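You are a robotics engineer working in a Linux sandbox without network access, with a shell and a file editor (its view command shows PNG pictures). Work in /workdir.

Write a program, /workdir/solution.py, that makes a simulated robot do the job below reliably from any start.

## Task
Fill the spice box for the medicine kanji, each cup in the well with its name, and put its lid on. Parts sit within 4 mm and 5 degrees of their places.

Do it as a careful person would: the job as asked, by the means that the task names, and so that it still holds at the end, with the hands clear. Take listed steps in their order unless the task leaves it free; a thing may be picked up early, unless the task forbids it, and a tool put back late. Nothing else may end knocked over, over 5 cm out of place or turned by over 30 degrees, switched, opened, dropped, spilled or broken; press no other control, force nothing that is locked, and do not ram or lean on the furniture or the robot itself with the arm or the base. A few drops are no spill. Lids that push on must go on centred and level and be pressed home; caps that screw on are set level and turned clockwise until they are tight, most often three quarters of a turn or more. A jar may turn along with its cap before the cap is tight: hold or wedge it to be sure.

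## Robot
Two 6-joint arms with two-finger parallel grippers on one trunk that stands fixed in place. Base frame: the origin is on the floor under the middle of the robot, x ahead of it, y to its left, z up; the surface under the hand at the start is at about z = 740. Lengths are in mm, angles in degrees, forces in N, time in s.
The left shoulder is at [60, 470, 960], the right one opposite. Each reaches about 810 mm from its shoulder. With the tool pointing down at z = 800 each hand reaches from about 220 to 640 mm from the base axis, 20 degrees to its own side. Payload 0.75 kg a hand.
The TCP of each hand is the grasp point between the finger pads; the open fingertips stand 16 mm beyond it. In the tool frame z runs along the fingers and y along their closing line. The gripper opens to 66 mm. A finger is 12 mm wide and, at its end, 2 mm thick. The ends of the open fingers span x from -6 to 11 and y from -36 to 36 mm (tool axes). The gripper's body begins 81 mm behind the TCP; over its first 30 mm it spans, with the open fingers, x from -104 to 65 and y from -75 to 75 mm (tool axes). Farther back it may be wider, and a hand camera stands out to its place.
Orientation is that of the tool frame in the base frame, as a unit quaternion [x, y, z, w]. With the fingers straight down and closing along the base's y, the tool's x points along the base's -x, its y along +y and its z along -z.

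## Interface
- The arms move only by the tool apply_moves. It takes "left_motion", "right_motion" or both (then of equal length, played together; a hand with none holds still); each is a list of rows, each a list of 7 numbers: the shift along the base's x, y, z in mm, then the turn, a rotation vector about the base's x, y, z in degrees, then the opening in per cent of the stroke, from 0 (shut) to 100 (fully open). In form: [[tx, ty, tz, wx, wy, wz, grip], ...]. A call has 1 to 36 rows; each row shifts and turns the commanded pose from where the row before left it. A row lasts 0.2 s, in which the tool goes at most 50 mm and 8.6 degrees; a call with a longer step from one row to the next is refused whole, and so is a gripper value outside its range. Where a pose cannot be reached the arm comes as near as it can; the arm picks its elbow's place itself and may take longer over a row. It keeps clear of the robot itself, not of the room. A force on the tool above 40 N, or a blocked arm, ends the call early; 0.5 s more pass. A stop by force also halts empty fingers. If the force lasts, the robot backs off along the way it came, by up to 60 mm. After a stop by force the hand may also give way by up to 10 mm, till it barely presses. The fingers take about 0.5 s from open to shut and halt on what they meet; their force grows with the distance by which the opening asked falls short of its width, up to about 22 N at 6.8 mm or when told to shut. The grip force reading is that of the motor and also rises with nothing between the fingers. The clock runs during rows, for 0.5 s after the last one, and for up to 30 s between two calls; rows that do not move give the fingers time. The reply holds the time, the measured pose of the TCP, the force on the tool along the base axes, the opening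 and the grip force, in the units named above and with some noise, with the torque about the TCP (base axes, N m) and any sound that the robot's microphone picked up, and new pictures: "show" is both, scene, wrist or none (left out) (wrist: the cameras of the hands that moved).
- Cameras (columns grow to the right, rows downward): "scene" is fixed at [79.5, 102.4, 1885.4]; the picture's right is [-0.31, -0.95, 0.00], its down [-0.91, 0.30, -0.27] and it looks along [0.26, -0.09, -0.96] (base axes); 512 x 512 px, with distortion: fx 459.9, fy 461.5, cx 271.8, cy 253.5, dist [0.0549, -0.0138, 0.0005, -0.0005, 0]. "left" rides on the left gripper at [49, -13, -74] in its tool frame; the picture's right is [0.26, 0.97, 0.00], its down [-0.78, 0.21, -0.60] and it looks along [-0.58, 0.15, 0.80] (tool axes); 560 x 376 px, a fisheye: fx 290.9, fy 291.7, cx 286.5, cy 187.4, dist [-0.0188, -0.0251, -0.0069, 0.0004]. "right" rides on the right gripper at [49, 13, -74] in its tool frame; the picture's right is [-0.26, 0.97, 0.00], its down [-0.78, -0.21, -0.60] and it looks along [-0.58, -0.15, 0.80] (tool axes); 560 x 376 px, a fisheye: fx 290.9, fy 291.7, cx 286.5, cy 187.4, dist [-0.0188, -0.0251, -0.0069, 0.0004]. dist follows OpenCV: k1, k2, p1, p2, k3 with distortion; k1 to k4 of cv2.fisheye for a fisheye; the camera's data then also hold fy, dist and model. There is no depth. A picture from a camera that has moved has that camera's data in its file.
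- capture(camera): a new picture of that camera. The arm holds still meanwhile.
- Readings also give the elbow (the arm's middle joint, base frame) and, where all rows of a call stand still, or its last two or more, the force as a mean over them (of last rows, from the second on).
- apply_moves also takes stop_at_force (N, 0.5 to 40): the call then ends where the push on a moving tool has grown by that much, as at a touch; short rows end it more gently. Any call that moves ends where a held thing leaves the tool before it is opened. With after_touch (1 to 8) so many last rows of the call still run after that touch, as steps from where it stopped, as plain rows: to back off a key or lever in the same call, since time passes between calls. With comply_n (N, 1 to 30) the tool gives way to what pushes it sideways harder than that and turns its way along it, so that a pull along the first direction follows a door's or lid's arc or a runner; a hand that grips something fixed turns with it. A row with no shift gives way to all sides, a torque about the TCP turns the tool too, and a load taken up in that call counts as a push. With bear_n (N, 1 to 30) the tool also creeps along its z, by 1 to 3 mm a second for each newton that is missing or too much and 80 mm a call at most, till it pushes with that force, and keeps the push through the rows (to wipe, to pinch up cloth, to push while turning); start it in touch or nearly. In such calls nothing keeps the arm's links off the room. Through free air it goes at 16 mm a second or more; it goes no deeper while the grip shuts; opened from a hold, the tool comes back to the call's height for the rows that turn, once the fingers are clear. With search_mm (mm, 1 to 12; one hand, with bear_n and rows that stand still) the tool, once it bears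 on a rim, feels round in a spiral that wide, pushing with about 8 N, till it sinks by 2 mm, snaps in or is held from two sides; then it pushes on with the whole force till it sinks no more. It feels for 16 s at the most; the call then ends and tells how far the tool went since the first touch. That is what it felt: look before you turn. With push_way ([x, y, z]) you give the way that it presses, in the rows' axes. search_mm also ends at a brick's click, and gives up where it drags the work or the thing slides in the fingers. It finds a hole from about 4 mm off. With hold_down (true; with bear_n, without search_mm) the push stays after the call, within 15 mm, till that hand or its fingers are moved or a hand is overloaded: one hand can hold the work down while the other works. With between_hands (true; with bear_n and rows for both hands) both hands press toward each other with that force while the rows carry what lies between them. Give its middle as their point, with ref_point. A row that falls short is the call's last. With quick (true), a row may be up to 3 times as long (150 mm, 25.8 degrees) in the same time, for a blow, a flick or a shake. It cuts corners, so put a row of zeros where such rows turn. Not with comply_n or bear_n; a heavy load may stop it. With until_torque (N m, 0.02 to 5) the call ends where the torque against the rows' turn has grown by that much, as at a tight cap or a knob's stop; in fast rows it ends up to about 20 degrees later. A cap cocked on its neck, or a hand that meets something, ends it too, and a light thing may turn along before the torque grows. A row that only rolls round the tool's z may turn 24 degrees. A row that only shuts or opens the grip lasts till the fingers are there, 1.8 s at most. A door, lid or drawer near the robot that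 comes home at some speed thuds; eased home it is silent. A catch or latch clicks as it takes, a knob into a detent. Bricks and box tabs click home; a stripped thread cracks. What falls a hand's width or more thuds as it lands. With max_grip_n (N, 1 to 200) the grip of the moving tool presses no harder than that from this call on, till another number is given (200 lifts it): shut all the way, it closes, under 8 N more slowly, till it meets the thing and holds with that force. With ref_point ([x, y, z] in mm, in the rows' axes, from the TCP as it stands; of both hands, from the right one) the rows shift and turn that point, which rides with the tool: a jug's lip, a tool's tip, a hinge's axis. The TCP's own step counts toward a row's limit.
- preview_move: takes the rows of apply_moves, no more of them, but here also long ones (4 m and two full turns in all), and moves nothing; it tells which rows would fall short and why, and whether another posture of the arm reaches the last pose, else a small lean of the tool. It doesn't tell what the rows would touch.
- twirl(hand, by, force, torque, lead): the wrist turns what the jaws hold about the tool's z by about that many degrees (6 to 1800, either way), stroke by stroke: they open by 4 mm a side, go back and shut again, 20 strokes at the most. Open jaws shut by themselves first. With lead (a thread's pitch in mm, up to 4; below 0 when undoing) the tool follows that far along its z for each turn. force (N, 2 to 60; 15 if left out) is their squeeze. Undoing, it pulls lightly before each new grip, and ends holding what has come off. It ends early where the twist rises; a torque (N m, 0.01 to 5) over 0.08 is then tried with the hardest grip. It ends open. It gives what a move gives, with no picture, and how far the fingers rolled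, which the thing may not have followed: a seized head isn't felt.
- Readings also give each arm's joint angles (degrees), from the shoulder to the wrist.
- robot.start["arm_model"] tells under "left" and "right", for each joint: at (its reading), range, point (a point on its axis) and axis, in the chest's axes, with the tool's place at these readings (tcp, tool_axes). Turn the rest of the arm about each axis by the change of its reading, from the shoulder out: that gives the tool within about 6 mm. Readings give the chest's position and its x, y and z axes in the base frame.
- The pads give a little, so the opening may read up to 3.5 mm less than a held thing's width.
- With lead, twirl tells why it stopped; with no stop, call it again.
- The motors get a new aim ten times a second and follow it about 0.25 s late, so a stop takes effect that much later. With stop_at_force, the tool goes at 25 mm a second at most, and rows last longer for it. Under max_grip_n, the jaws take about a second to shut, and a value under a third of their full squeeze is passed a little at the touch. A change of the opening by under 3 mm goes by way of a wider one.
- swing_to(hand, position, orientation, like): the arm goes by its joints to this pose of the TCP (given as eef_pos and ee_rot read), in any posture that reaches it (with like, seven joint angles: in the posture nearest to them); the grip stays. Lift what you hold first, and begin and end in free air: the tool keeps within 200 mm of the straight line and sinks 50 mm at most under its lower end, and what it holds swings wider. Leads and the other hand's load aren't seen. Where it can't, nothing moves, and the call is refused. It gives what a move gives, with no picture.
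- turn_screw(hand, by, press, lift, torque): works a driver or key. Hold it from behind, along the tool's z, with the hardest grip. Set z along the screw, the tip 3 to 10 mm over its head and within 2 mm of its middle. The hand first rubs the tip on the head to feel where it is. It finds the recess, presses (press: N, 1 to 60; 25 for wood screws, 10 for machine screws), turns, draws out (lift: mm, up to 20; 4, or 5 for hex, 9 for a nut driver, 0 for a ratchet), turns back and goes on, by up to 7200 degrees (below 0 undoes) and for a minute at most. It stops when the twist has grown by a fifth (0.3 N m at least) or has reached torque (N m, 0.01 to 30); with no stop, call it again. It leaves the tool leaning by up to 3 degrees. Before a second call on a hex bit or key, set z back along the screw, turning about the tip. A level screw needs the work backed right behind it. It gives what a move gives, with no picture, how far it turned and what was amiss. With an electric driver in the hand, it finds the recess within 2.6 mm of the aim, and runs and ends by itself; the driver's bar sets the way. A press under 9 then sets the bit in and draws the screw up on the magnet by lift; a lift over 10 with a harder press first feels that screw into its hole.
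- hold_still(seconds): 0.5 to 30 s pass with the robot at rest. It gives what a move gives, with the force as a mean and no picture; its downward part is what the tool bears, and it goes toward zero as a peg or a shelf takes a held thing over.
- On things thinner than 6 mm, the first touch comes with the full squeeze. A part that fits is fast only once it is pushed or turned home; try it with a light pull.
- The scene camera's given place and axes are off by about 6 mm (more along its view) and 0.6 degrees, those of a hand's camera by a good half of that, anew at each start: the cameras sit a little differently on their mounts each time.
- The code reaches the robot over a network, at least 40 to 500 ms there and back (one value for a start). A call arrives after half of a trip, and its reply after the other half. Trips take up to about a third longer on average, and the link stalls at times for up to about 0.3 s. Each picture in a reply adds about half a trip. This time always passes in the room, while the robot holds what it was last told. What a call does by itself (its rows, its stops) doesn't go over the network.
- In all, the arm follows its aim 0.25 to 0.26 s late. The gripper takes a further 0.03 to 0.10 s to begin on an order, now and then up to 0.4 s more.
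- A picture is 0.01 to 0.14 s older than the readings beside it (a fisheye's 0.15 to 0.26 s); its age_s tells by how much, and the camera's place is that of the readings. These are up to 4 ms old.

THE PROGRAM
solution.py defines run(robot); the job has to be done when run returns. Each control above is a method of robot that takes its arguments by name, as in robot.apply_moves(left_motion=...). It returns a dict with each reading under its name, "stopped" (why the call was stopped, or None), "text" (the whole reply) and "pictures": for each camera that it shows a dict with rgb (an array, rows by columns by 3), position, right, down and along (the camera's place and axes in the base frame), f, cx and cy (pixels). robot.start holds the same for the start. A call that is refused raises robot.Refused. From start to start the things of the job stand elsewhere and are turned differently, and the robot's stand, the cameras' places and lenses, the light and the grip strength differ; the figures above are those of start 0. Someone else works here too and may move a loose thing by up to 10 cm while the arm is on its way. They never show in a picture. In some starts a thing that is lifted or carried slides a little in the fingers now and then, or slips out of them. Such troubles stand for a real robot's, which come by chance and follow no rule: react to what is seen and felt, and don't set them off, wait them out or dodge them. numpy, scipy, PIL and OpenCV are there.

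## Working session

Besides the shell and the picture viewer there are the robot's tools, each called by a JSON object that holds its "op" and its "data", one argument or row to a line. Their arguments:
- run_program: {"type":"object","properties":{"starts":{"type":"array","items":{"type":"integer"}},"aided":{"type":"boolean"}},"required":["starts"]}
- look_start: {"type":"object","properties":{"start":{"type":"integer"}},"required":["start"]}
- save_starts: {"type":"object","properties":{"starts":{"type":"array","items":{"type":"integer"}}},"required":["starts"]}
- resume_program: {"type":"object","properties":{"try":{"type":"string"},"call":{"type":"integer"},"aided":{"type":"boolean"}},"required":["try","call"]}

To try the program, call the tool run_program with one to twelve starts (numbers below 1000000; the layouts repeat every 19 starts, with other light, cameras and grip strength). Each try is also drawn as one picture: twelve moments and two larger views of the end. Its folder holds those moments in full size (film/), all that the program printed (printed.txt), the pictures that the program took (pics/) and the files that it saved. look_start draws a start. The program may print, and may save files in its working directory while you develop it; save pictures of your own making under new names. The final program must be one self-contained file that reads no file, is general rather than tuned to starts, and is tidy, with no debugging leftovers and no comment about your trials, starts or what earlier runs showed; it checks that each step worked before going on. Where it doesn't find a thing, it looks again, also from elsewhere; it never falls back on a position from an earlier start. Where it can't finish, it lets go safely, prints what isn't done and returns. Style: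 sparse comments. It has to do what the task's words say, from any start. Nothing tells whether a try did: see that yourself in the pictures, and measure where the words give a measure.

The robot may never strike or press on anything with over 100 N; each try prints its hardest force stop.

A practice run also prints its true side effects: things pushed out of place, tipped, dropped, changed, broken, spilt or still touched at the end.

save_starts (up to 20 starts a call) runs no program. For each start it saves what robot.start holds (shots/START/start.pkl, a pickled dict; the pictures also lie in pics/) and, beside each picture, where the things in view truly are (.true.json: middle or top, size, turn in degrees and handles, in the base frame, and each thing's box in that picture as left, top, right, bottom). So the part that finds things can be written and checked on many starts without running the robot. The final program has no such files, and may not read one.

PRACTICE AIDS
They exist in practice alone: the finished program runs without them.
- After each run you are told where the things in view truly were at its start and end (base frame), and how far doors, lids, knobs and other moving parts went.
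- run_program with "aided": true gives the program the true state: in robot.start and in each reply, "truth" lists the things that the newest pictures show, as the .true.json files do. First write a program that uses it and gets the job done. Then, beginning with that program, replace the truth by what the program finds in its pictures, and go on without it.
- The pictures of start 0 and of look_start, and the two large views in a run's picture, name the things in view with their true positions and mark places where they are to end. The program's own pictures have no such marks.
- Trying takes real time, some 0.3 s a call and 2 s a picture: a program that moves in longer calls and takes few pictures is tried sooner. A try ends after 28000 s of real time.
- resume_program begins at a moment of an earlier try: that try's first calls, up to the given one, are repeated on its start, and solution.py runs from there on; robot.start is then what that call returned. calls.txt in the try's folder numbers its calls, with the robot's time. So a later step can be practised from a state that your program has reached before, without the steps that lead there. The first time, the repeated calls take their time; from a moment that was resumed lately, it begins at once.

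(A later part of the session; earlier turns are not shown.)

```bash
cd /workdir; cat src/e_job.py
```

```text
# ---------------------------------------------------------------- the job

class Job:
    def __init__(self, robot):
        self.left, self.right = self.arms = Arm(robot, "left"), Arm(robot, "right")
        self.box, self.box_rot = np.array([420.0, -80.0, BOX_TOP]), np.eye(3)
        self.box_seen, self.table_views, self.flat, self.front = False, [], None, 0.0
        self.cups, self.filled = {}, {}
        self.lid_home, self.covered = None, False
        self.active, self.put_back, self.lost_at, self.empty_places = self.right, None, self.box, []

    def use(self, arm):
        """Get the other arm out of this one's way."""
        for other in self.arms:
            if other is not arm and not other.parked:
                self.active = other
                other.move(*other.route(np.array([320.0, 380.0 * other.side, 980.0]), hand_rot(-20 * other.side, 0)))
                other.parked = True
        if arm:
            arm.parked, self.active = False, arm

    def persist(self, step, done, tries, failure):
        """Repeat a step, clearing up after each mishap, till it is done."""
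        for _ in range(tries):
            if not attempt(step):
                self.recover()
            if done():
                return
        raise GiveUp(failure)

    def recover(self):
        """Put back what the hand still holds, open it and lift it clear."""
        arm = self.active
        if self.put_back:
            # A fall is noticed late: it lies some way back.
            way = arm.came_from - arm.pos
            self.lost_at = arm.pos + unit(way) * min(norm(way), 140)
        for _ in range(2):
            if arm.holding and self.put_back:
                attempt(self.put_back)
        self.put_back = None
        attempt(arm.set_grip, OPEN)
        attempt(arm.move, (at_height(arm.pos, max(arm.pos[2], CLEAR)), arm.rot))

    # The box, and the arms' calibration on it

    def well(self, index):
        return self.box + self.box_rot @ WELLS[index]

    def glimpse_box(self, arm):
        for swing in (0, -22, 22):
            shot = arm.shoot(*arm.route(*arm.swung(arm.viewpoint(self.box, 0, -5, 320), swing)))
            score, pos, _ = search_box(arm.view(shot), self.box, 200, pitches=(-4, -2, 0, 2, 4))
            note('glimpse', arm=arm.name, score=score, pos=pos)  #D
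            if score > 0.45:
                return at_height(pos, BOX_TOP), shot
        raise Trouble("the box was not found")

    def study_box(self, arm):
        """Calibrate an arm on several pictures of the box. Returns the box's pose and the pictures."""
        self.use(arm)
        arm.offsets = np.zeros(6)
        near, first = self.glimpse_box(arm)
        middle, shots, sightings = arm.viewpoint(near, 0, 5, 270, 17), [first], []
        for pose in (arm.swung(middle, 12), arm.viewpoint(near, 30, 5, 230), arm.viewpoint(near, 0, 25, 210),
                     arm.viewpoint(near, -30, 10, 230), arm.swung(middle, -12)):
            shots.append(arm.shoot(*arm.route(*pose)))
            note('cal', arm=arm.name)  #D
        if not arm.find_mount(shots):
            raise Trouble(f"the {arm.name} fingers were not made out")
        for shot in shots:
            view = arm.view(shot)
            _, pos, rot = search_box(view, near, 30, pitches=(0,) if sightings else (-4, -2, 0, 2, 4))
            fit = view.fit(box_edges, pos, rot, [15] * 3 + [6] * 3, (10, 8, 6, 4, 3, 2, 2), 100)
            print('cal', arm.name, round(fit.quality, 2), fit.pos)  #D
            if fit.quality > 0.6:
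                sightings.append(arm.sighting(shot, fit))
                near, facing, worst = arm.calibrate(sightings)
        if len(sightings) < 5 or worst > 5:
            raise Trouble(f"the {arm.name} camera's pictures of the box do not agree")
        print('cal', arm.offsets, worst, arm.mount_shift)  #D
        return near, facing, shots

    def set_up(self):
        """Calibrate both arms, bring them into one frame, and read which well is which."""
        self.box, rot, right_shots = self.study_box(self.right)
        seen, _, left_shots = self.study_box(self.left)
        sweeps = np.radians([np.cross(UP, self.box - self.right.shoulder), -np.cross(UP, seen - self.left.shoulder)])
        angles = np.linalg.solve(sweeps[:, :2].T, (seen - self.box)[:2])
        if norm(angles) > 4:
            self.use(self.right)
            if norm(self.glimpse_box(self.right)[0] - self.box) > 15:
                raise Trouble("the box was moved meanwhile")
        for arm, angle in zip((self.right, self.left), angles):
            arm.offsets[0] += angle * arm.axes[0, 2]
        self.box, rot = self.right.swung((self.box, rot), angles[0])
        matches = np.zeros(6)
        self.table_views = [self.right.view(shot) for shot in right_shots]
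        for view in self.table_views + [self.left.view(shot) for shot in left_shots]:
            fit = view.fit(box_edges, self.box, rot, [5] * 3 + [2] * 3, least=100)
            if fit.quality > 0.6:
                matches += [label_match(view, fit.pos, fit.rot @ turn(UP * 60 * k)) for k in range(6)]
        if np.diff(np.sort(matches))[-1] < 5:
            raise Trouble("the wells' labels were not made out")
        self.box_rot, self.box_seen = rot @ turn(UP * 60 * matches.argmax()), True
        print('box', self.box, heading(self.box_rot[:, 0]), angles, matches)  #D
        for arm in self.arms: note('calibrated', arm=arm.name, offsets=arm.offsets, mount_shift=arm.mount_shift, mount_rot=arm.mount_rot, box=self.box, yaw=heading(self.box_rot[:, 0]))  #D

    def track_box(self, view, half=0):
        """Correct the box's pose; where it is not as expected, search within half of there."""
        def fit_from(pos, rot, spread):
            return view.fit(lambda eye: box_edges(eye, self.filled), pos, rot, spread, (10, 7, 5, 3, 2, 2), 60)

        fit = fit_from(at_height(self.box, BOX_TOP), level(self.box_rot), [3, 3, 2.5, 0.5, 0.5, 0.7])
        if half and fit.quality < 0.6:
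            yaws = heading(self.box_rot[:, 0]) + np.arange(-27, 28, 3)
            other = fit_from(*search_box(view, self.box, half, yaws, self.filled)[1:], [5, 5, 3, 0.5, 0.5, 3])
            print('  box searched %.2f %.2f' % (fit.quality, other.quality))  #D
            fit = other if other.quality > fit.quality + 0.05 else fit
        print('  box q %.2f' % fit.quality, fit.pos - self.box, turned(fit.rot @ level(self.box_rot).T), np.sqrt(np.diag(fit.cov))[:3])  #D
        note('box', fit=tuple(fit), filled=self.filled, arm=self.active.name)  #D
        self.box_seen = fit.quality > 0.5
        if self.box_seen:
            self.box, self.box_rot = fit.pos, fit.rot
        return self.box_seen

    def find_box(self):
        arm = self.right
        self.use(arm)
        for swing, distance in ((0, 230), (0, 320), (-20, 320), (20, 320)):
            view = arm.look(*arm.route(*arm.swung(arm.viewpoint(self.box, 0, 5, distance), swing)))
            if self.track_box(view, distance / 2):
                return
        raise Trouble("the box was not found")

    # Finding the cups

    def rename(self, cups):
        self.cups = name_cups(cups, [name for name in SPICES if name not in ORDER[:len(self.filled)]])

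    def tops(self, but=None):
        return [cup.top for cup in self.cups.values() if cup is not but]

    def overlook(self, arm):
        self.use(arm)
        views = []
        for bearing, radius in ((-42, 470), (-15, 470), (5, 290), (-25, 270), (-55, 290)):
            pos = at_height(arm.shoulder + turn(UP * bearing * arm.side) @ [radius, 0, 0], TABLE + 250)
            views.append(arm.look(*arm.route(pos, hand_rot(bearing * arm.side, -12))))
            note('survey', arm=arm.name)  #D
        return views

    def survey(self, views):
        cups = []
        for cup in spot_cups(views, self.box):
            known = [other for other in self.cups.values() if norm(other.top - cup.top) < 15 and other.close.any()]
            if known:
                cup.costs, cup.close = known[0].costs, known[0].close
            if known or all(norm(place - cup.top) > 15 for place in self.empty_places):
                cups.append(cup)
        self.rename(cups)
        print('cups', {name: (cup.top[:2].round().tolist(), cup.score) for name, cup in self.cups.items()}, len(cups))  #D
        self.flat = flat_places(views + self.table_views, self.tops())
        self.front = min([self.box[0] - BOX_R + CUP_R] + [top[0] for top in self.tops()])

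    def locate(self, name):
        views = []
        for arm in self.arms:
            views += self.overlook(arm)
            self.survey(views)
            if name in self.cups:
                return
        self.rescue(name)

    def see_cup(self, name, view, half, least):
        cup = self.cups[name]
        fit = search_cup(view, cup.top, half)
        print('  cup q %.2f' % fit.quality, fit.pos - cup.top, fit.pos[2].round(1), turned(fit.rot))  #D
        note('cup', arm=self.active.name, name=name, fit=tuple(fit))  #D
        if fit.quality < least or abs(fit.pos[2] - cup.top[2]) > 12:
            self.lost_at = self.cups.pop(name).top
            self.empty_places.append(self.lost_at)
            raise Trouble(f"the {name} cup is not where it was")
        cup.top = fit.pos

    def identify(self, name, view):
        cup = self.cups[name]
        costs = close_costs(view, cup.top)
        print('  close', costs[list(SPICES).index(name)].round(1), np.sort(costs)[:2])  #D
        cup.close = np.minimum(costs - costs.min(), 40)
        self.rename(list(self.cups.values()))
        if self.cups.get(name) is not cup:
            raise Trouble(f"this is not the {name} cup")

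    # Moving the cups

    def facing(self, arm, point, lean, others):
        """The hand's turn at a cup's place that leaves the fingers most room; None if it is out of reach."""
        swings = np.arange(-40, 41, 5)
        rots = [hand_rot(arm.bearing(point) + swing, lean) for swing in swings]
        fingers = point + np.array([[42 * rot[:, 1], -42 * rot[:, 1]] for rot in rots])
        gaps = norm((fingers[:, :, None] - np.reshape(others, (-1, 3)))[..., :2]) - CUP_R
        costs = np.clip(16 - gaps, 0, None).sum((1, 2)) + (swings / 15) ** 2
        return next((rots[i] for i in costs.argsort() if arm.reaches(point, rots[i])), None)

    def plan(self, cup, goal):
        """An arm that can take this cup to goal at one lean, and the hand's turn at both ends."""
        others = self.tops(cup) + [self.well(index) for index in self.filled]
        for lean in (12, 15, 8, 18, 4, 21, 0, 24, 27):
            for arm in self.arms:
                rots = [self.facing(arm, at_height(point, CUP_TOP), lean, others) for point in (cup.top, goal)]
                if all(rot is not None for rot in rots):
                    print('  plan', arm.name, lean)  #D
                    return arm, *rots
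        return None

    def free_places(self, but=None):
        """Flat places for a cup, with the room to spare at each."""
        places, room = self.flat
        margin = np.minimum(room - 4, norm((places - self.box)[:, :2]) - BOX_R - CUP_R - 15)
        for top in self.tops(but):
            margin = np.minimum(margin, norm((places - top)[:, :2]) - 2 * CUP_R - 17)
        good = (margin > 0) & (places[:, 0] > max(270, self.front - 25))
        return places[good], margin[good]

    def relay_place(self, cup):
        """A free flat place that both arms reach."""
        places, margin = self.free_places(cup)
        far = np.max([norm((places - arm.shoulder)[:, :2]) for arm in self.arms], 0)
        if not (far < 665).any():
            self.cups = {}
            raise Trouble("there is no free place to hand a cup over")
        return places[(np.minimum(margin, 15) - 0.1 * np.maximum(far - 590, 0) - 100 * (far > 665)).argmax()]

    def pick(self, arm, name, rot):
        """Take a cup by its top; returns its pose in the hand."""
        self.use(arm)
        cup = self.cups[name]
        view = arm.look(*arm.route(cup.top - rot @ (arm.camera + 150 * turn([0, -24, 0])[:, 2]), rot))
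        self.see_cup(name, view, 30, 0.6)
        self.identify(name, view)
        sink = PINCH_DEPTH * UP + rot @ PINCH
        self.see_cup(name, arm.hover(cup.top - sink, rot, 37), 8, 0.5)
        arm.come_down(cup.top - sink, rot)
        print('  grasp', (arm.pos - cup.top + sink) @ turn(UP * arm.bearing(arm.pos)))  #D
        if norm(arm.pos - cup.top + sink) > 4.5:
            raise Trouble(f"the hand did not get round the {name} cup")
        self.lost_at = self.cups.pop(name).top
        arm.set_grip(0)
        note('grasped', arm=arm.name, name=name, top=cup.top)  #D
        print('  width', arm.width)  #D
        if not 42 < arm.width < 53:
            raise Trouble(f"the {name} cup was not gripped")
        held, home = ((cup.top - arm.pos) @ arm.rot * [1, 0, 1], arm.rot.T), cup.top - CUP_H * UP
        self.put_back = lambda: self.set_down(arm, name, cup, held, home, rot)
        return held

    def see_held(self, arm, view, held):
        """The held cup's pose in the hand, or None."""
        def fit_from(slide, tip):
            rot = turn(tip * arm.rot[:, 1]) @ arm.rot @ held[1]
            pos = arm.pos + arm.rot @ held[0] - slide * UP + PINCH_DEPTH * (rot - arm.rot @ held[1])[:, 2]
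            return view.fit(cup_edges, pos, rot, [2, 2, 3, 2, 2, 0.1], (10, 7, 5, 3, 2, 2), 100)

        fit = fit_from(0, 0)
        if fit.quality < 0.66:
            fit = max([fit_from(slide, tip) for slide in (0, 5, 10, 15) for tip in (-20, -10, 0, 10, 20)],
                      key=lambda option: option.quality)
            print('  held searched')  #D
        now = (fit.pos - arm.pos) @ arm.rot, arm.rot.T @ fit.rot
        print('  held q %.2f' % fit.quality, now[0], now[0] - held[0], turned(now[1] @ held[1].T), arm.width)  #D
        note('held', arm=arm.name, fit=tuple(fit), before=held)  #D
        view.hide(cylinder(fit.pos, CUP_R + 1, CUP_H, fit.rot))
        return now if fit.quality > 0.5 else None

    def let_go(self, arm):
        arm.set_grip(2 * CUP_R + 8)
        arm.move((arm.pos + 35 * UP, arm.rot), step=10, still=0)
        arm.grip, self.put_back = 100.0, None

    def set_down(self, arm, name, cup, held, place, rot):
        held = self.see_held(arm, arm.look(*arm.route(at_height(hand_for(place, rot, held), CLEAR), rot)), held) or held
        rot = upright(rot, held)
        goal = hand_for(place, rot, held)
        arm.move((arm.above(goal, 25), rot), step=15)
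        arm.move((arm.above(goal, 8), rot), step=12)
        arm.move((goal - 6 * UP, rot), step=4)
        print('  set down', arm.pos - goal)  #D
        cup.top = at_height(arm.pos + arm.rot @ held[0], place[2] + CUP_H)
        self.cups[name] = cup
        self.let_go(arm)

    def insert(self, arm, index, held, rot):
        def hand_at(depth):
            return hand_for(self.well(index) - depth * UP, rot, held)

        def depth():
            return (hand_at(0) - arm.pos)[2]

        aside = at_height(hand_at(0), CLEAR) - unit(at_height(rot[:, 2] - rot[:, 0], 0)) * (110 * norm(rot[:2, 2]) + 5)
        view = arm.look(*arm.route(*arm.swung((aside, rot), 7.5 * arm.side)))
        held = self.see_held(arm, view, held)
        if not held:
            raise Trouble("the cup does not sit well in the hand")
        if not self.track_box(view, 110) or arm.spare_reach(at_height(hand_at(0), CLEAR), rot) < 3:
            raise Trouble("the box is not where it was")
        for _ in range(4):
            rot = upright(rot, held)
            view = arm.hover(hand_at(-2), rot, 25)
            held = self.see_held(arm, view, held) or held
            if not self.track_box(view) and not self.track_box(view, 110):
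                raise Trouble("the box is not where it was")
            if norm((hand_at(0) - arm.pos)[:2]) > 20:
                arm.move((at_height(arm.pos, CLEAR), rot))
                continue
            note('hover', arm=arm.name, index=index, box=self.box, rot=self.box_rot)  #D
            arm.come_down(hand_at(-2), rot)
            B = turn(UP * arm.bearing(arm.pos))  #D
            print('  entry', (arm.pos - hand_at(-2)) @ B, turned(arm.rot @ rot.T))  #D
            note('entry', arm=arm.name, index=index)  #D
            arm.move((hand_at(9), rot), step=4)
            print('  depth', (arm.pos - hand_at(0)) @ B, arm.reply[arm.name + '_contact_force'])  #D
            if depth() < 5:
                ring = circle(hand_at(depth()), 2.0, 8)[:, :3]
                arm.move(*[(pos, rot) for pos in ring], (hand_at(depth()), rot))
                print('  wiggled', (arm.pos - hand_at(0)) @ B, arm.reply[arm.name + '_contact_force'])  #D
            if depth() >= 5:
                break
            arm.move((arm.pos + 45 * UP, rot), step=10)
        else:
            raise Trouble("the cup did not go into its well")
        room = hand_at(0)[2] - 20.5 - self.well(index)[2]
        arm.move((hand_at(min(room, WELL_DEPTH + 2)), rot), step=4)
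        print('  bottom', room.round(1), (arm.pos - hand_at(0)) @ B, arm.reply[arm.name + '_contact_force'])  #D
        self.let_go(arm)
        if not self.check_seat(arm, index):
            self.lost_at = self.well(index)
            raise Trouble("the cup does not sit in its well")

    def check_seat(self, arm, index):
        for swing in (0, 30):
            view = arm.look(*arm.route(*arm.viewpoint(self.well(index), swing, 5, 190)))
            self.filled[index] = WELLS[index] + SEATED * UP
            self.track_box(view, 110)
            fit = view.fit(rim_edges, self.well(index) + SEATED * UP, np.eye(3), [2, 2, 2, 1, 1, 0.1], (5, 3, 2, 2))
            off = (fit.pos - self.box) @ self.box_rot - self.filled[index]
            print('  seated q %.2f' % fit.quality, off, turned(fit.rot))  #D
            note('seated', arm=arm.name, index=index, fit=tuple(fit))  #D
            if fit.quality > 0.55 and norm(off[:2]) < 3.5 and off[2] < 5:
                self.filled[index], self.empty_places = self.filled[index] + at_height(off, 0), []
                return True
        del self.filled[index]
        return False

    def bring_cup(self, index):
        """One leg of a cup's way: into its well or, where no arm reaches both, to a place between the arms."""
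        name = ORDER[index]
        print(name)  #D
        if not self.box_seen:
            self.find_box()
        if name not in self.cups:
            return self.locate(name)
        cup = self.cups[name]
        plan = self.plan(cup, self.well(index))
        if plan:
            arm, start, end = plan
            return self.insert(arm, index, self.pick(arm, name, start), end)
        place = self.relay_place(cup)
        print('  relay', place)  #D
        plan = self.plan(cup, place)
        if not plan:
            del self.cups[name]
            raise Trouble(f"the {name} cup is out of reach")
        arm, start, end = plan
        self.set_down(arm, name, cup, self.pick(arm, name, start), place, end)
```

```bash
cd /workdir; cat src/f_rescue.py src/g_lid.py src/h_run.py; cat dev/rec.py dev/xdrop.py dev/ed.py dev/ld.py; head -c 1500 dev/xstate.py
```

```text
    # A cup that has fallen

    def nearest_arm(self, point):
        return min(self.arms, key=lambda arm: norm((point - arm.shoulder)[:2]) - 60 * (arm is self.active))

    def look_round(self, site, spread, distance):
        """Look for a stray cup from three sides, with the known cups left out."""
        arm, views = self.nearest_arm(site), []
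        self.use(arm)
        for swing, lean in ((-spread, 10), (0, -15), (spread, 10)):
            view = arm.look(*arm.route(*arm.viewpoint(site, swing, lean, distance, 28)))
            note('near', arm=arm.name)  #D
            tops = self.tops() + [self.box + self.box_rot @ top for top in self.filled.values()]
            for top, fit in [(top, search_cup(view, top, 12)) for top in tops]:
                view.hide(cylinder(fit.pos if fit.quality > 0.5 else top, CUP_R + 1, CUP_H if norm((top - self.box)[:2]) > BOX_R else SEATED), 2)
            views.append(view)
        found = find_stray(views, site, self.box, self.box_rot)
        print('  stray', site[:2], '%.2f' % found[0], found[1], round(tilt_of(found[2])), round(heading(found[2])))  #D
        note('stray', site=site, found=found, tops=tops, box=self.box)  #D
        return found

    def search_stray(self, name):
        """Search outwards from where the cup was lost; a doubtful find is looked at again."""
        sites = level_grid(at_height(self.lost_at, CUP_TOP - 20), 780, 130).reshape(-1, 3)
        sites = sites[(abs(sites[:, 0] - 440) < 215) & (abs(sites[:, 1] - 100) < 520)]
        sites[:, 0] = np.clip(sites[:, 0], 290, 590)
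        for site in sorted(sites, key=lambda site: norm((site - self.lost_at)[:2])):
            merit, middle, axis = self.look_round(site, 45, 215)
            if 0.6 < merit < 0.95:
                first = middle
                merit, middle, axis = self.look_round(np.clip(first, [260, -500, 0], [620, 700, 900]), 60, 195)
                merit += 0.25 * (norm(middle - first) < 12)
            if merit >= 0.95:
                return middle, axis
        raise GiveUp(f"the {name} cup was not found")

    def crowding(self, pos, rot):
        """How deep the open hand would reach into the things round it."""
        points = HAND[:, :3] @ rot.T + pos
        things = [np.r_[top, CUP_R] for top in self.tops()] + [np.r_[self.box, BOX_R], np.r_[pos[:2], TABLE + 5, 1000]]
        things = np.array(things + [np.r_[self.box + self.box_rot @ top, CUP_R] for top in self.filled.values()])
        depth = np.minimum(things[:, 3] + 2 - norm((points[:, None] - things[:, :3])[..., :2]), things[:, 2] + 4 - points[:, 2:])
        depth = np.maximum(depth.max(1), points[:, 0] - max(FRONT + 60, pos[0] + 50))
        return np.maximum(depth, 0) @ HAND[:, 3]

    def plan_rescue(self, middle, axis):
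        """A grip across a tipped cup from which a lean of the hand brings it near enough to upright."""
        tilt, options = tilt_of(axis), []
        for arm in self.arms:
            towards = (heading(axis) - arm.bearing(middle) + 180) % 360 - 180
            for swing in [np.clip(towards, -160, 160)] if tilt > 8 else range(-90, 91, 15):
                for lean in range(-30, 26, 5):
                    rot = hand_rot(arm.bearing(middle) + swing, lean)
                    if not arm.reaches(middle, rot):
                        continue
                    left = tilt + lean - 45
                    cost = (max(left, 0) / 10) ** 2 + 30 * (left > 36) + ((tilt + lean) / 40) ** 2 + (lean / 30) ** 2
                    cost += abs(towards - swing) / 5 * (tilt > 8) + abs(swing) / 100
                    for ahead in (-8, 0, 8, 13):
                        for aside in (-9, -5, 0, 5, 9):
                            offset = ahead * axis + aside * rot[:, 1] - rot @ PINCH
                            options.append((cost + self.crowding(middle + offset, rot) + abs(ahead - 3) / 8 + abs(aside) / 5, arm, offset, rot))
        if not options:
            raise Trouble("the fallen cup is out of reach")
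        best = min(options, key=lambda option: option[0])  #D
        print('  rescue plan %.1f' % best[0], best[1].name, best[2] @ best[3], best[1].swing(middle, best[3]).round(), tilt_of(-best[3][:, 2]).round(), self.crowding(middle + best[2], best[3]).round(1))  #D
        return min(options, key=lambda option: option[0])[1:]

    def rescue(self, name):
        middle, axis = self.search_stray(name)
        self.lost_at, index = middle, ORDER.index(name)
        if norm(middle - self.well(index) - (SEATED - CUP_H / 2) * UP) < 8 and self.check_seat(self.active, index):
            return
        arm, offset, rot = self.plan_rescue(middle, axis)
        self.use(arm)
        arm.move(*arm.route(middle + offset + 75 * UP, rot))
        view = arm.look((middle + offset + 55 * UP, rot), step=10)
        fit = max([fit_stray(view, start, axis, self.box, (3, 3, 2, 3, 3, 3)) for start in level_grid(middle, 10, 2.5).reshape(-1, 3)],
                  key=lambda option: option.quality)
        print('  stray q %.2f' % fit.quality, fit.pos - middle, fit.rot[:, 2] - axis)  #D
        note('strayhover', arm=arm.name, fit=tuple(fit))  #D
        if fit.quality < 0.4:
            raise Trouble(f"the fallen {name} cup is not where it was")
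        goal = fit.pos + offset
        arm.move((goal + 40 * UP, rot), step=8)
        arm.come_down(goal, rot)
        print('  stray grasp', arm.pos - goal, arm.reply[arm.name + '_contact_force'])  #D
        if arm.pos[2] - goal[2] > 8:
            raise Trouble(f"the hand did not get round the fallen {name} cup")
        arm.set_grip(0)
        print('  stray width', arm.width)  #D
        if not 42 < arm.width < 55:
            raise Trouble(f"the fallen {name} cup was not gripped")
        held = (fit.pos - arm.pos) @ arm.rot * [1, 0, 1], unit(axis @ arm.rot * [1, 0, 1])
        self.put_back = lambda: self.stand_up(arm, name, *held)
        self.stand_up(arm, name, *held)

    def stand_up(self, arm, name, middle, axis):
        """Set the held cup on a free place, so near to upright that it settles on its foot."""
        lean = np.clip(np.degrees(np.arctan2(-axis[0], -axis[2])), -10, 45)
        places, margins = self.free_places()
        options = []
        for place, margin in list(zip(places, margins))[::len(places) // 300 + 1]:
            for swing in (-110, -90, -70, 70, 90, 110) if lean > 15 else (-30, 0, 30):
                rot = hand_rot(arm.bearing(place) + swing, lean)
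                up = rot @ axis
                pos = place + resting_height(up) * UP + at_height(up, 0) * CUP_H * 0.6 - rot @ middle
                if arm.reaches(pos, rot):
                    cost = abs(norm((place - arm.shoulder)[:2]) - 450) / 40 + norm(pos - arm.pos) / 150 + abs(swing) / 100
                    options.append((cost + self.crowding(pos, rot) - 0.3 * min(margin, 25), place, pos, rot))
        if not options:
            raise Trouble("there is no free place for the cup")
        cost, place, pos, rot = min(options, key=lambda option: option[0])
        print('  stand up %.1f' % cost, place, lean.round(), arm.swing(pos, rot).round(), self.crowding(pos, rot).round(1), tilt_of(rot @ axis).round())  #D
        arm.move((at_height(arm.pos, max(arm.pos[2] + 40, CLEAR + 20)), arm.rot), step=20, still=0)
        arm.move(*arm.route(at_height(pos, CLEAR + 20), rot), (pos + 25 * UP, rot))
        arm.move((pos + 8 * UP, rot), step=8)
        arm.move((pos - 5 * UP, rot), step=4)
        print('  stood', arm.pos - pos, arm.reply[arm.name + '_contact_force'])  #D
        arm.set_grip(OPEN)
        self.put_back, self.empty_places = None, []
        self.cups[name] = Cup(place + CUP_H * UP, np.zeros((len(CASTS), len(SPICES))))
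        arm.move((arm.pos + 40 * UP, rot), step=10)

    # The lid

    def see_lid(self, view, guesses):
        fit = search_lid(view, guesses)
        print('  lid q %.2f' % fit.quality, fit.pos, fit.pos - self.box, turned(fit.rot))  #D
        note('lid', arm='right', fit=tuple(fit))  #D
        return fit if fit.quality > 0.6 else None

    def lid_guesses(self, spot, half):
        """The lid lies on the table or, once it has been moved, maybe on the box or leaning against it."""
        guesses = [(at_height(spot, TABLE), np.eye(3), half, 1)]
        if self.lid_home is not None:
            guesses += [(self.box + rise * UP, np.eye(3), 100, 4) for rise in (-STEP_H, 10)]
            guesses += [(self.box + turn(UP * way) @ [160, 0, -14], tipped(14, way), 55, 5) for way in range(0, 360, 30)]
        return guesses

    def find_lid(self):
        arm = self.right
        self.use(arm)
        spots = [arm.shoulder + turn(UP * bearing) @ [400, 0, 0] for bearing in (12, -15, 35)]
        if self.lid_home is not None:
            spots = [self.lost_at, self.box] + spots + [self.box + [-60, 130, 0]]
        for spot in spots:
            view = arm.look(*arm.route(*arm.viewpoint(at_height(spot, BOX_TOP), 0, -10, 310, 28)))
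            lid = self.see_lid(view, self.lid_guesses(spot, 230))
            if lid:
                view = arm.look(*arm.route(*arm.viewpoint(lid.pos + KNOB, 0, 5, 200)))
                lid = self.see_lid(view, self.lid_guesses(lid.pos, 110))
            if lid:
                return lid
        raise Trouble("the lid was not found")

    def take_lid(self, lid, flat):
        """Take the lid by its knob and lift it level. Returns where it hangs in the hand."""
        arm = self.right
        self.lost_at = lid.pos
        pos, tilt = (at_height(lid.pos, TABLE), np.eye(3)) if flat else lid[:2]
        rot = tilt @ hand_rot(arm.bearing(pos), 5)
        offset = tilt @ KNOB - rot @ KNOB_PINCH
        arm.move(*arm.route(arm.above(pos + offset, 90), rot), still=0)
        lid = self.see_lid(arm.hover(pos + offset, rot, 55), [(pos, tilt, 20, 1 if flat else 2)])
        if not lid:
            raise Trouble("the lid is not where it was")
        pos = at_height(lid.pos, np.clip(lid.pos[2], TABLE - 2, TABLE + 3)) if flat else lid.pos + lid.rot @ KNOB - tilt @ KNOB + UP
        arm.come_down(pos + offset, rot)
        print('  lid grasp', arm.pos - pos - offset)  #D
        arm.set_grip(0)
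        print('  lid width', arm.width, arm.pos - pos - offset)  #D
        if not 22 < arm.width < 32 or norm(arm.pos - pos - offset) > 7:
            raise Trouble("the lid's knob was not gripped")
        held = ((at_height(pos, TABLE) if flat else pos) - arm.pos) @ arm.rot * [1, 0, 1]
        self.put_back = lambda: self.lay_lid_down(held)
        return held

    def carry_lid(self, place, held):
        """Bring the lid's rim to just over place. Returns the hand's pose with the rim there."""
        arm, rot = self.right, hand_rot(self.right.bearing(place), 5)
        goal, height = place - rot @ held, BOX_TOP + 54 - (rot @ held)[2]
        lifted = at_height(arm.pos, max(height, arm.pos[2] + 30))
        arm.move((lifted, arm.rot), (lifted, hand_rot(arm.bearing(lifted), 5)), (arm.above(goal, height - goal[2]), rot),
                 (arm.above(goal, 40), rot), step=25)
        arm.come_down(goal + 3 * UP, rot)
        print('  lid entry', arm.pos - goal)  #D
        return goal, rot

    def leave_lid(self):
        arm = self.right
        arm.set_grip(OPEN)
        self.put_back, self.lost_at = None, arm.pos
        arm.move((arm.pos + 50 * UP, arm.rot), step=15)

    def lay_lid_down(self, held):
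        goal, rot = self.carry_lid(self.lid_home, held)
        self.right.move((goal - 8 * UP, rot), step=4)
        self.leave_lid()

    def press_lid_on(self, held):
        arm = self.right
        goal, rot = self.carry_lid(self.box, held)
        arm.move((goal - (STEP_H + 6) * UP, rot), step=4)
        print('  lid down', arm.pos - goal, arm.reply['right_contact_force'])  #D
        arm.drive([], still=6, bear_n=10, push_way=[0, 0, -1])
        print('  lid pressed', arm.pos - goal, arm.reply['right_contact_force'])  #D
        if -0.6 * STEP_H < arm.pos[2] - goal[2] < STEP_H:
            arm.drive([], still=6, bear_n=10, push_way=[0, 0, -1], search_mm=7)
            print('  lid searched', arm.pos - goal, arm.reply['right_contact_force'], arm.reply['text'][-200:])  #D
        if arm.pos[2] - goal[2] > STEP_H:
            raise Trouble("the lid does not go down on the box")
        self.leave_lid()

    def lid_sits(self):
        """Whether the lid is centred, level and down on the box, as seen from two sides."""
        arm, fits = self.right, []
        for swing in (-40, 40):
            view = arm.look(*arm.route(*arm.viewpoint(self.box + 20 * UP, swing, 15, 230)))
            fits.append(self.see_lid(view, [(self.box - STEP_H * UP, np.eye(3), 20, 3)]))
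        if not all(fits):
            return False
        off = np.mean([fit.pos for fit in fits], 0) - (self.box - STEP_H * UP)
        print('  lid sits', off, tilt_of(fits[0].rot[:, 2] + fits[1].rot[:, 2]).round(1))  #D
        return norm(off[:2]) < 6 and off[2] < 2.5 and tilt_of(fits[0].rot[:, 2] + fits[1].rot[:, 2]) < 1.7

    def cover(self):
        lid = self.find_lid()
        if lid.pos[2] > TABLE + 10:
            return self.lay_lid_down(self.take_lid(lid, False))
        if self.lid_home is None:
            self.lid_home = at_height(lid.pos, TABLE)
        self.find_box()
        self.press_lid_on(self.take_lid(lid, True))
        self.covered = self.lid_sits()


def run(robot):
    np.set_printoptions(precision=1, suppress=True, linewidth=200)  #D
    job = Job(robot)
    try:
        job.persist(job.set_up, lambda: job.box_seen, 4, "the box was not made out")
        for index, name in enumerate(ORDER):
            job.persist(lambda: job.bring_cup(index), lambda: index in job.filled, 12, f"the {name} cup is not in its well")
        job.persist(job.cover, lambda: job.covered, 6, "the lid does not sit on the box")
        print("The box is filled and its lid is on.")
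    except GiveUp as reason:
        left = [f"the {name} cup" for name in ORDER[len(job.filled):]] + ["the lid"]
        print(f"Stopped: {reason}. Not in place: {', '.join(left)}.")
    attempt(job.use, None)


class _Rec:
    def __init__(s, robot):
        s._r = robot; s.start = robot.start; s.Refused = robot.Refused; s.log = [('start', {}, robot.start)]
    def __getattr__(s, n):
        f = getattr(s._r, n)
        def g(**k):
            r = f(**k); s.log.append((n, k, r)); return r
        return g
_run = run
_NOTES = []
def note(tag, **k):
    import copy
    _NOTES.append((len(_REC.log) - 1, tag, copy.deepcopy(k)))
def run(robot):
    import pickle, sys, traceback
    global _REC
    _REC = _Rec(robot); out = sys.stdout; sys.stdout = open('out.txt', 'w')
    try: _run(_REC)
    except Exception: traceback.print_exc(file=out); traceback.print_exc(file=sys.stdout)
    finally:
        sys.stdout.close(); sys.stdout = out
        pickle.dump((_REC.log, _NOTES), open('log.pkl', 'wb'))
        print(''.join(open('out.txt').readlines()[-2:])[-300:])


class _Dropper:
    def __init__(s, robot): s._r = robot; s.start = robot.start; s.Refused = robot.Refused; s.at = None
    def __getattr__(s, n): return getattr(s._r, n)
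    def apply_moves(s, **k):
        if s.at is not None:
            key = [x for x in k if x.endswith('_motion')][0]
            k[key] = [r[:6] + [100.0 if i >= s.at else r[6]] for i, r in enumerate(k[key])]; s.at = None
        return s._r.apply_moves(**k)

def truth_now(robot):
    return {t['name']: t for t in robot.capture(camera='scene')['truth']}

def drop(robot, arm, poses, back):
    """Open the fingers `back` rows before the end of the move."""
    n = 0; here, facing = arm.pos, arm.rot
    for pos, rot in poses:
        n += int(np.ceil(max(norm(pos - here) / 40, norm(turned(rot @ facing.T)) / 7) - 1e-6)); here, facing = pos, rot
    robot.at = max(n - back, 1); arm.grip = 0.01
    arm.move(*poses); arm.grip = 100.0

def sub(f,a,b):
    f='/workdir/src/'+f; s=open(f).read(); assert s.count(a)==1,(f,a,s.count(a)); open(f,'w').write(s.replace(a,b))
def between(f,a,b,new):
    f='/workdir/src/'+f; s=open(f).read(); i=s.index(a); j=s.index(b,i) if b else len(s); open(f,'w').write(s[:i]+new+s[j:])
import sys; sys.path.insert(0,'/workdir/dev')
from lib import *; from mont import mont; import pickle,types,time
np.set_printoptions(precision=2,suppress=True,linewidth=200)
def bgr(v):
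    im=v.rgb if hasattr(v,'rgb') else v['rgb']
    return np.ascontiguousarray(im[...,::-1]).astype(np.uint8)
def flip(im): return np.ascontiguousarray(im[::-1,::-1])
def draw(im,v,P,col=(0,255,0),s=1):
    for u in v.project(P[:,:3]): cv2.circle(im,tuple(np.round(((u+0.5)*s-0.5)*16).astype(int).tolist()),10,col,-1,cv2.LINE_AA,4)
class Run:
    def __init__(s,d):
        s.log,s.notes=pickle.load(open(d+'/log.pkl','rb')); s.arms={}; s.cal={}
        for h in('left','right'):
            a=Arm(types.SimpleNamespace(start=s.log[0][2]),h); a.drive=lambda *x,**k:True; s.arms[h]=a
        for i,tag,k in s.notes:
            if tag=='calibrated':
                a=s.arms[k['arm']]; a.offsets,a.mount_shift,a.mount_rot=k['offsets'].copy(),k['mount_shift'],k['mount_rot']; s.cal[k['arm']]=k
    def truth(s,i):
        T={}
        for n,k,r in s.log[:i+1]:
            if isinstance(r,dict): T.update({t['name']:t for t in r.get('truth',[])})
        return T
    def untwist(s):
        b=np.array(s.truth(3)['spice box']['centre'])
        for h,k in s.cal.items():
            a=s.arms[h]; d=a.bearing(b)-a.bearing(k['box']); a.offsets[0]+=d*a.axes[0][2]
            k['box']=turn(UP*d)@(k['box']-a.shoulder)+a.shoulder; k['yaw']+=d
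    def view(s,i,h=None):
        r=s.log[i][2]; h=h or [c for c in r['pictures'] if c!='scene'][0]; return s.arms[h].view(s.shot(i,h))
    def shot(s,i,h):
        r=s.log[i][2]; a=s.arms[h]; a.read(r); return Shot(r['pictures'][h],a.joints,a.width)
    def tagged(s,tag): return [(i,k) for i,t,k in s.notes if t==tag]
import lib
lib.note=lambda *a,**k:None

import pickle as _p, base64 as _b, types as _t
_ST=_p.loads(_b.b64decode('gASVQRQAAAAAAAB9lCiMBXN0YXJ0lH2UKIwHc3RvcHBlZJROjAR0ZXh0lFinAgAAdDogMC4wCmxlZnRfZWVmX3BvczogWzMyNC44LCAxMzkuNCwgMTAwNy40XQpsZWZ0X2VlX3JvdDogWzAuMDAzLCAxLjAsIDAuMDA4LCAtMC4wMDddCmxlZnRfY29udGFjdF9mb3JjZTogWzAuMSwgMC4zLCAwLjNdCmxlZnRfdG9ycXVlOiBbMC4wLCAwLjAsIC0wLjAyXQpsZWZ0X3dpZHRoOiA2Ni4wCmxlZnRfZmluZ2VyX2ZvcmNlOiAwLjAKbGVmdF9qb2ludCBhbmdsZXM6IFs1MS4zLCAxMy44LCAwLjAsIDgxLjksIDAuMSwgODUuNSwgNTEuMF0KbGVmdF9lbGJvdzogWzEzOS45LCAzNjkuOSwgMTIzNy4zXQpyaWdodF9lZWZfcG9zOiBbMzY4LjEsIC0xOTcuMiwgOTkwLjldCnJpZ2h0X2VlX3JvdDogWy0wLjAwMSwgMS4wLCAtMC4wMDgsIC0wLjAwOF0KcmlnaHRfY29udGFjdF9mb3JjZTogWy0wLjUsIC0wLjQsIC0wLjFdCnJpZ2h0X3RvcnF1ZTogWzAuMDIsIDAuMCwgMC4wMV0KcmlnaHRfd2lkdGg6IDY2LjMKcmlnaHRfZmluZ2VyX2ZvcmNlOiAwLjEKcmlnaHRfam9pbnQgYW5nbGVzOiBbNDEuNSwgMTEuOSwgMC4wLCA4Ny44LCAwLjAsIDgxLjYsIDQxLjRdCnJpZ2h0X2VsYm93OiBbMTUwLjYsIC0zODkuOSwgMTI0Mi4wXQpjaGVzdCBwb3NpdGlvbjogWy0wLjEsIDAuMSwgOTYwLjBdCmNoZXN0IGF4ZXM6IFtbMS4wLCAwLjAsIDAuMF0sIFswLjAsIDEuMCwgMC4wXSwgWzAuMCwgMC4wLCAxLjBdXZSMAXSURwAAAAAAAAAAjAxsZWZ0X2VlZl9wb3OUXZQoR0B0TMzMzMzNR0BhbMzMzMzNR0CPezMzMzMzZYwLbGVmdF9lZV9yb3SUXZQoRz9ok3S8an76Rz/wAAAAAAAARz+AYk3S8an8R798rAgxJul5ZYwSbGVmdF9jb250YWN0X2ZvcmNllF2UKEc/uZmZmZmZmkc/0zMzMzMzM0c/0zMzMzMzM2WMC2xlZnRfdG9ycXVllF2UKEcAAAAAAAAAAEcAAAAAAAAAAEe/lHrhR64Ue2WMCmxlZnRfd2lkdGiUR0BQgAAAAAAAjBFsZWZ0X2Zpbmdlcl9mb3JjZZRHAAAAAAAAAACMEWxlZnRfam9pbnQgYW5nbGVzlF2UKEdASaZmZmZmZkdAK5mZmZmZmkcAAAAAAAAAAEdAVHmZmZmZmkc/uZmZmZmZmkdAVWAAAAAAAEdAS
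```

```bash
cd /workdir; tail -c 1200 dev/xstate.py; echo; cat dev/resume.py; ls runs; du -sh runs; df -h /workdir | tail -1; tail -30 solution.py | head -12
```

```text
eaHAjr8zvsQyvBCSP6Ehrje0nnK/v9C5pQ7BhT9HltFtdhWNPxomDnmhwI6/R06y90nkpT+8pZjWBmBvP0qsS6VW3Y8/DbEILXezob+BYFidFsWAvzS+xDK8EJI/uKWY1gZgbz8l8EXy+C6sP8qoIixCh3E/wQbdbU4pXr8oWip+3HuDP5whrje0nnK/SqxLpVbdjz/MqCIsQodxPxxxqhZMqJU/lHSUYnSUjAZmaWxsZWSUfZQoSwBofWiASwCFlGiCh5RSlChLAUsDhZRoiolDGPqsd+uSgNQ/5svjnJ31/j8AAAAAAAAzQJR0lGJLAWh9aIBLAIWUaIKHlFKUKEsBSwOFlGiKiUMYmEwMDhu4UEAPHngbJizjPwAAAAAAADNAlHSUYksCaH1ogEsAhZRogoeUUpQoSwFLA4WUaIqJQxgwVRIkfyBBQH6nAqkqf03AAAAAAAAAM0CUdJRiSwNofWiASwCFlGiCh5RSlChLAUsDhZRoiolDGFKyQeJv4kDA8/4JTOqtTMAAAAAAAAAzQJR0lGJLBGh9aIBLAIWUaIKHlFKUKEsBSwOFlGiKiUMYWiMsOjMcUcDWZcIVVujcPwAAAAAAADNAlHSUYksFaH1ogEsAhZRogoeUUpQoSwFLA4WUaIqJQxgbYcJp5v9AwLI2HRWY3E1AAAAAAAAAM0CUdJRiSwZofWiASwCFlGiCh5RSlChLAUsDhZRoiolDGAEAAAAAAEFAddHdluJxTUAAAAAAAAAzQJR0lGJ1aHlornWMA2FybZRornUu'))
def resumed(robot):
    now=robot.start; robot.start=dict(_ST['start'],**{k:v for k,v in now.items() if k!='arm_model'}); job=Job(robot)
    for a in job.arms:
        k=_ST['cal'][a.name]; a.offsets,a.mount_shift,a.mount_rot=k['offsets'],k['mount_shift'],k['mount_rot']; note('calibrated',**k)
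    job.box,job.box_rot=_ST['box']['fit'][:2]; job.filled=_ST['box']['filled']; job.box_seen=True
    return job

# usage: resume.py rundir  -> writes dev/xstate.py and prints the call to resume from
import sys,pickle,base64,numpy as np
log,notes=pickle.load(open(sys.argv[1]+'/log.pkl','rb'))
i=[i for i,t,k in notes if t=='seated'][-1]
box=[k for j,t,k in notes if t=='box' and j<=i][-1]
st=dict(start={k:v for k,v in log[0][2].items() if k not in('pictures','truth')},cal={k['arm']:k for j,t,k in notes if t=='calibrated'},box=box,arm=box['arm'])
open('/workdir/dev/xstate.py','w').write('''
import pickle as _p, base64 as _b, types as _t
_ST=_p.loads(_b.b64decode(%r))
def resumed(robot):
    now=robot.start; robot.start=dict(_ST['start'],**{k:v for k,v in now.items() if k!='arm_model'}); job=Job(robot)
    for a in job.arms:
        k=_ST['cal'][a.name]; a.offsets,a.mount_shift,a.mount_rot=k['offsets'],k['mount_shift'],k['mount_rot']; note('calibrated',**k)
    job.box,job.box_rot=_ST['box']['fit'][:2]; job.filled=_ST['box']['filled']; job.box_seen=True
    return job
'''%base64.b64encode(pickle.dumps(st)).decode())
print('call',i,'t',log[i][2]['t'])
002_start2
003_start2
004_start12
004_start4
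004_start6
005_start6
006_start0
006_start5
007_start5
008_start1
008_start10
008_start3
008_start7
008_start8
008_start9
009_start1
009_start10
009_start5
009_start8
011_start7
011_start9
012_start0
012_start1
012_start10
012_start11
012_start2
012_start4
012_start5
012_start6
013_start13
013_start3
013_start7
013_start8
014_start14
014_start15
014_start16
2.1G	runs
/dev/vda        252G  3.5G   78G   5% /
        say('TRUE'); ok = sits(); print('SITS', ok); return ok and not plan
    job.press_lid_on, job.lid_sits = odd_press, odd_sits
    job.persist(job.cover, lambda: job.covered, 2 * len(PLAN) + 4, 'lid')
    print('done\n')
PLAN = [('off', [0, 0]), ('raw', [4, 0]), ('off', [0, -5]), ('drop', 150), ('drop', 40), ('raw', [-3, 8]), ('off', [-40, 50]), ('off', [0, 0])]


class _Rec:
    def __init__(s, robot):
        s._r = robot; s.start = robot.start; s.Refused = robot.Refused; s.log = [('start', {}, robot.start)]
    def __getattr__(s, n):
        f = getattr(s._r, n)
```

{"op": "resume_program", "data": {
  "try": "012_start0",
  "call": 239,
  "aided": true
}}

```text
start 0: the program ran to its end; ended at 1027 s after 270 calls; force stops 0; side effects: none; picture: runs/015_start0/film.png
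truly, at the start (base frame, mm): spice box middle [368.0, -186.0, 760.0], turned -19.0 degrees; turmeric cup middle [397.0, 65.0, 767.0], turned -93.0 degrees; cumin cup middle [312.0, 235.0, 767.0], turned -100.0 degrees; cress cup middle [604.0, 178.0, 763.0], turned -104.0 degrees; ginger cup middle [439.0, 364.0, 763.0], turned -151.0 degrees; pepper cup middle [287.0, 364.0, 763.0], turned 148.0 degrees; fenugreek cup middle [496.0, 104.0, 767.0], turned 29.0 degrees; cardamom cup middle [645.0, 272.0, 763.0], turned 6.0 degrees; spice box lid middle [441.0, -502.0, 775.0], turned -70.0 degrees; mustard cup middle [312.0, 150.0, 767.0], turned -93.0 degrees; chilli cup middle [397.0, 150.0, 767.0], turned -100.0 degrees; cream tray middle [397.0, 150.0, 745.0], turned -90.0 degrees; leaflet middle [678.0, -128.0, 873.0], turned -89.0 degrees; paste cup middle [697.0, 165.0, 776.0], turned -90.0 degrees
truly, at the end (base frame, mm): spice box middle [367.0, -187.0, 760.0], turned -19.0 degrees; turmeric cup middle [367.0, -187.0, 776.0], turned -137.0 degrees; cumin cup middle [431.0, -209.0, 776.0], turned -123.0 degrees; cress cup middle [419.0, -142.0, 776.0], turned -171.0 degrees; ginger cup middle [354.0, -121.0, 776.0], turned 144.0 degrees; pepper cup middle [303.0, -165.0, 776.0], turned 82.0 degrees; fenugreek cup middle [315.0, -232.0, 776.0], turned -29.0 degrees; cardamom cup middle [380.0, -253.0, 776.0], turned -59.0 degrees; spice box lid middle [393.0, -304.0, 810.0], turned 71.0 degrees; mustard cup middle [312.0, 150.0, 767.0], turned -93.0 degrees; chilli cup middle [397.0, 150.0, 767.0], turned -100.0 degrees; cream tray middle [397.0, 150.0, 745.0], turned -90.0 degrees; leaflet middle [678.0, -128.0, 873.0], turned -89.0 degrees
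Traceback (most recent call last):
  File "solution.py", line 1518, in run
    try: _run(_REC)
         ~~~~^^^^^^
  File "solution.py", line 1496, in run
    job.persist(job.cover, lambda: job.covered, 2 * len(PLAN) + 4, 'lid')
    ~~~~~~~~~~~^^^^^^^^^^^^^^^^^^^^^^^^^^^^^^^^^^^^^^^^^^^^^^^^^^^^^^^^^^
  File "solution.py", line 842, in persist
    raise GiveUp(failure)
<run_path>.GiveUp: lid
    raise GiveUp(failure)
<run_path>.GiveUp: lid
```

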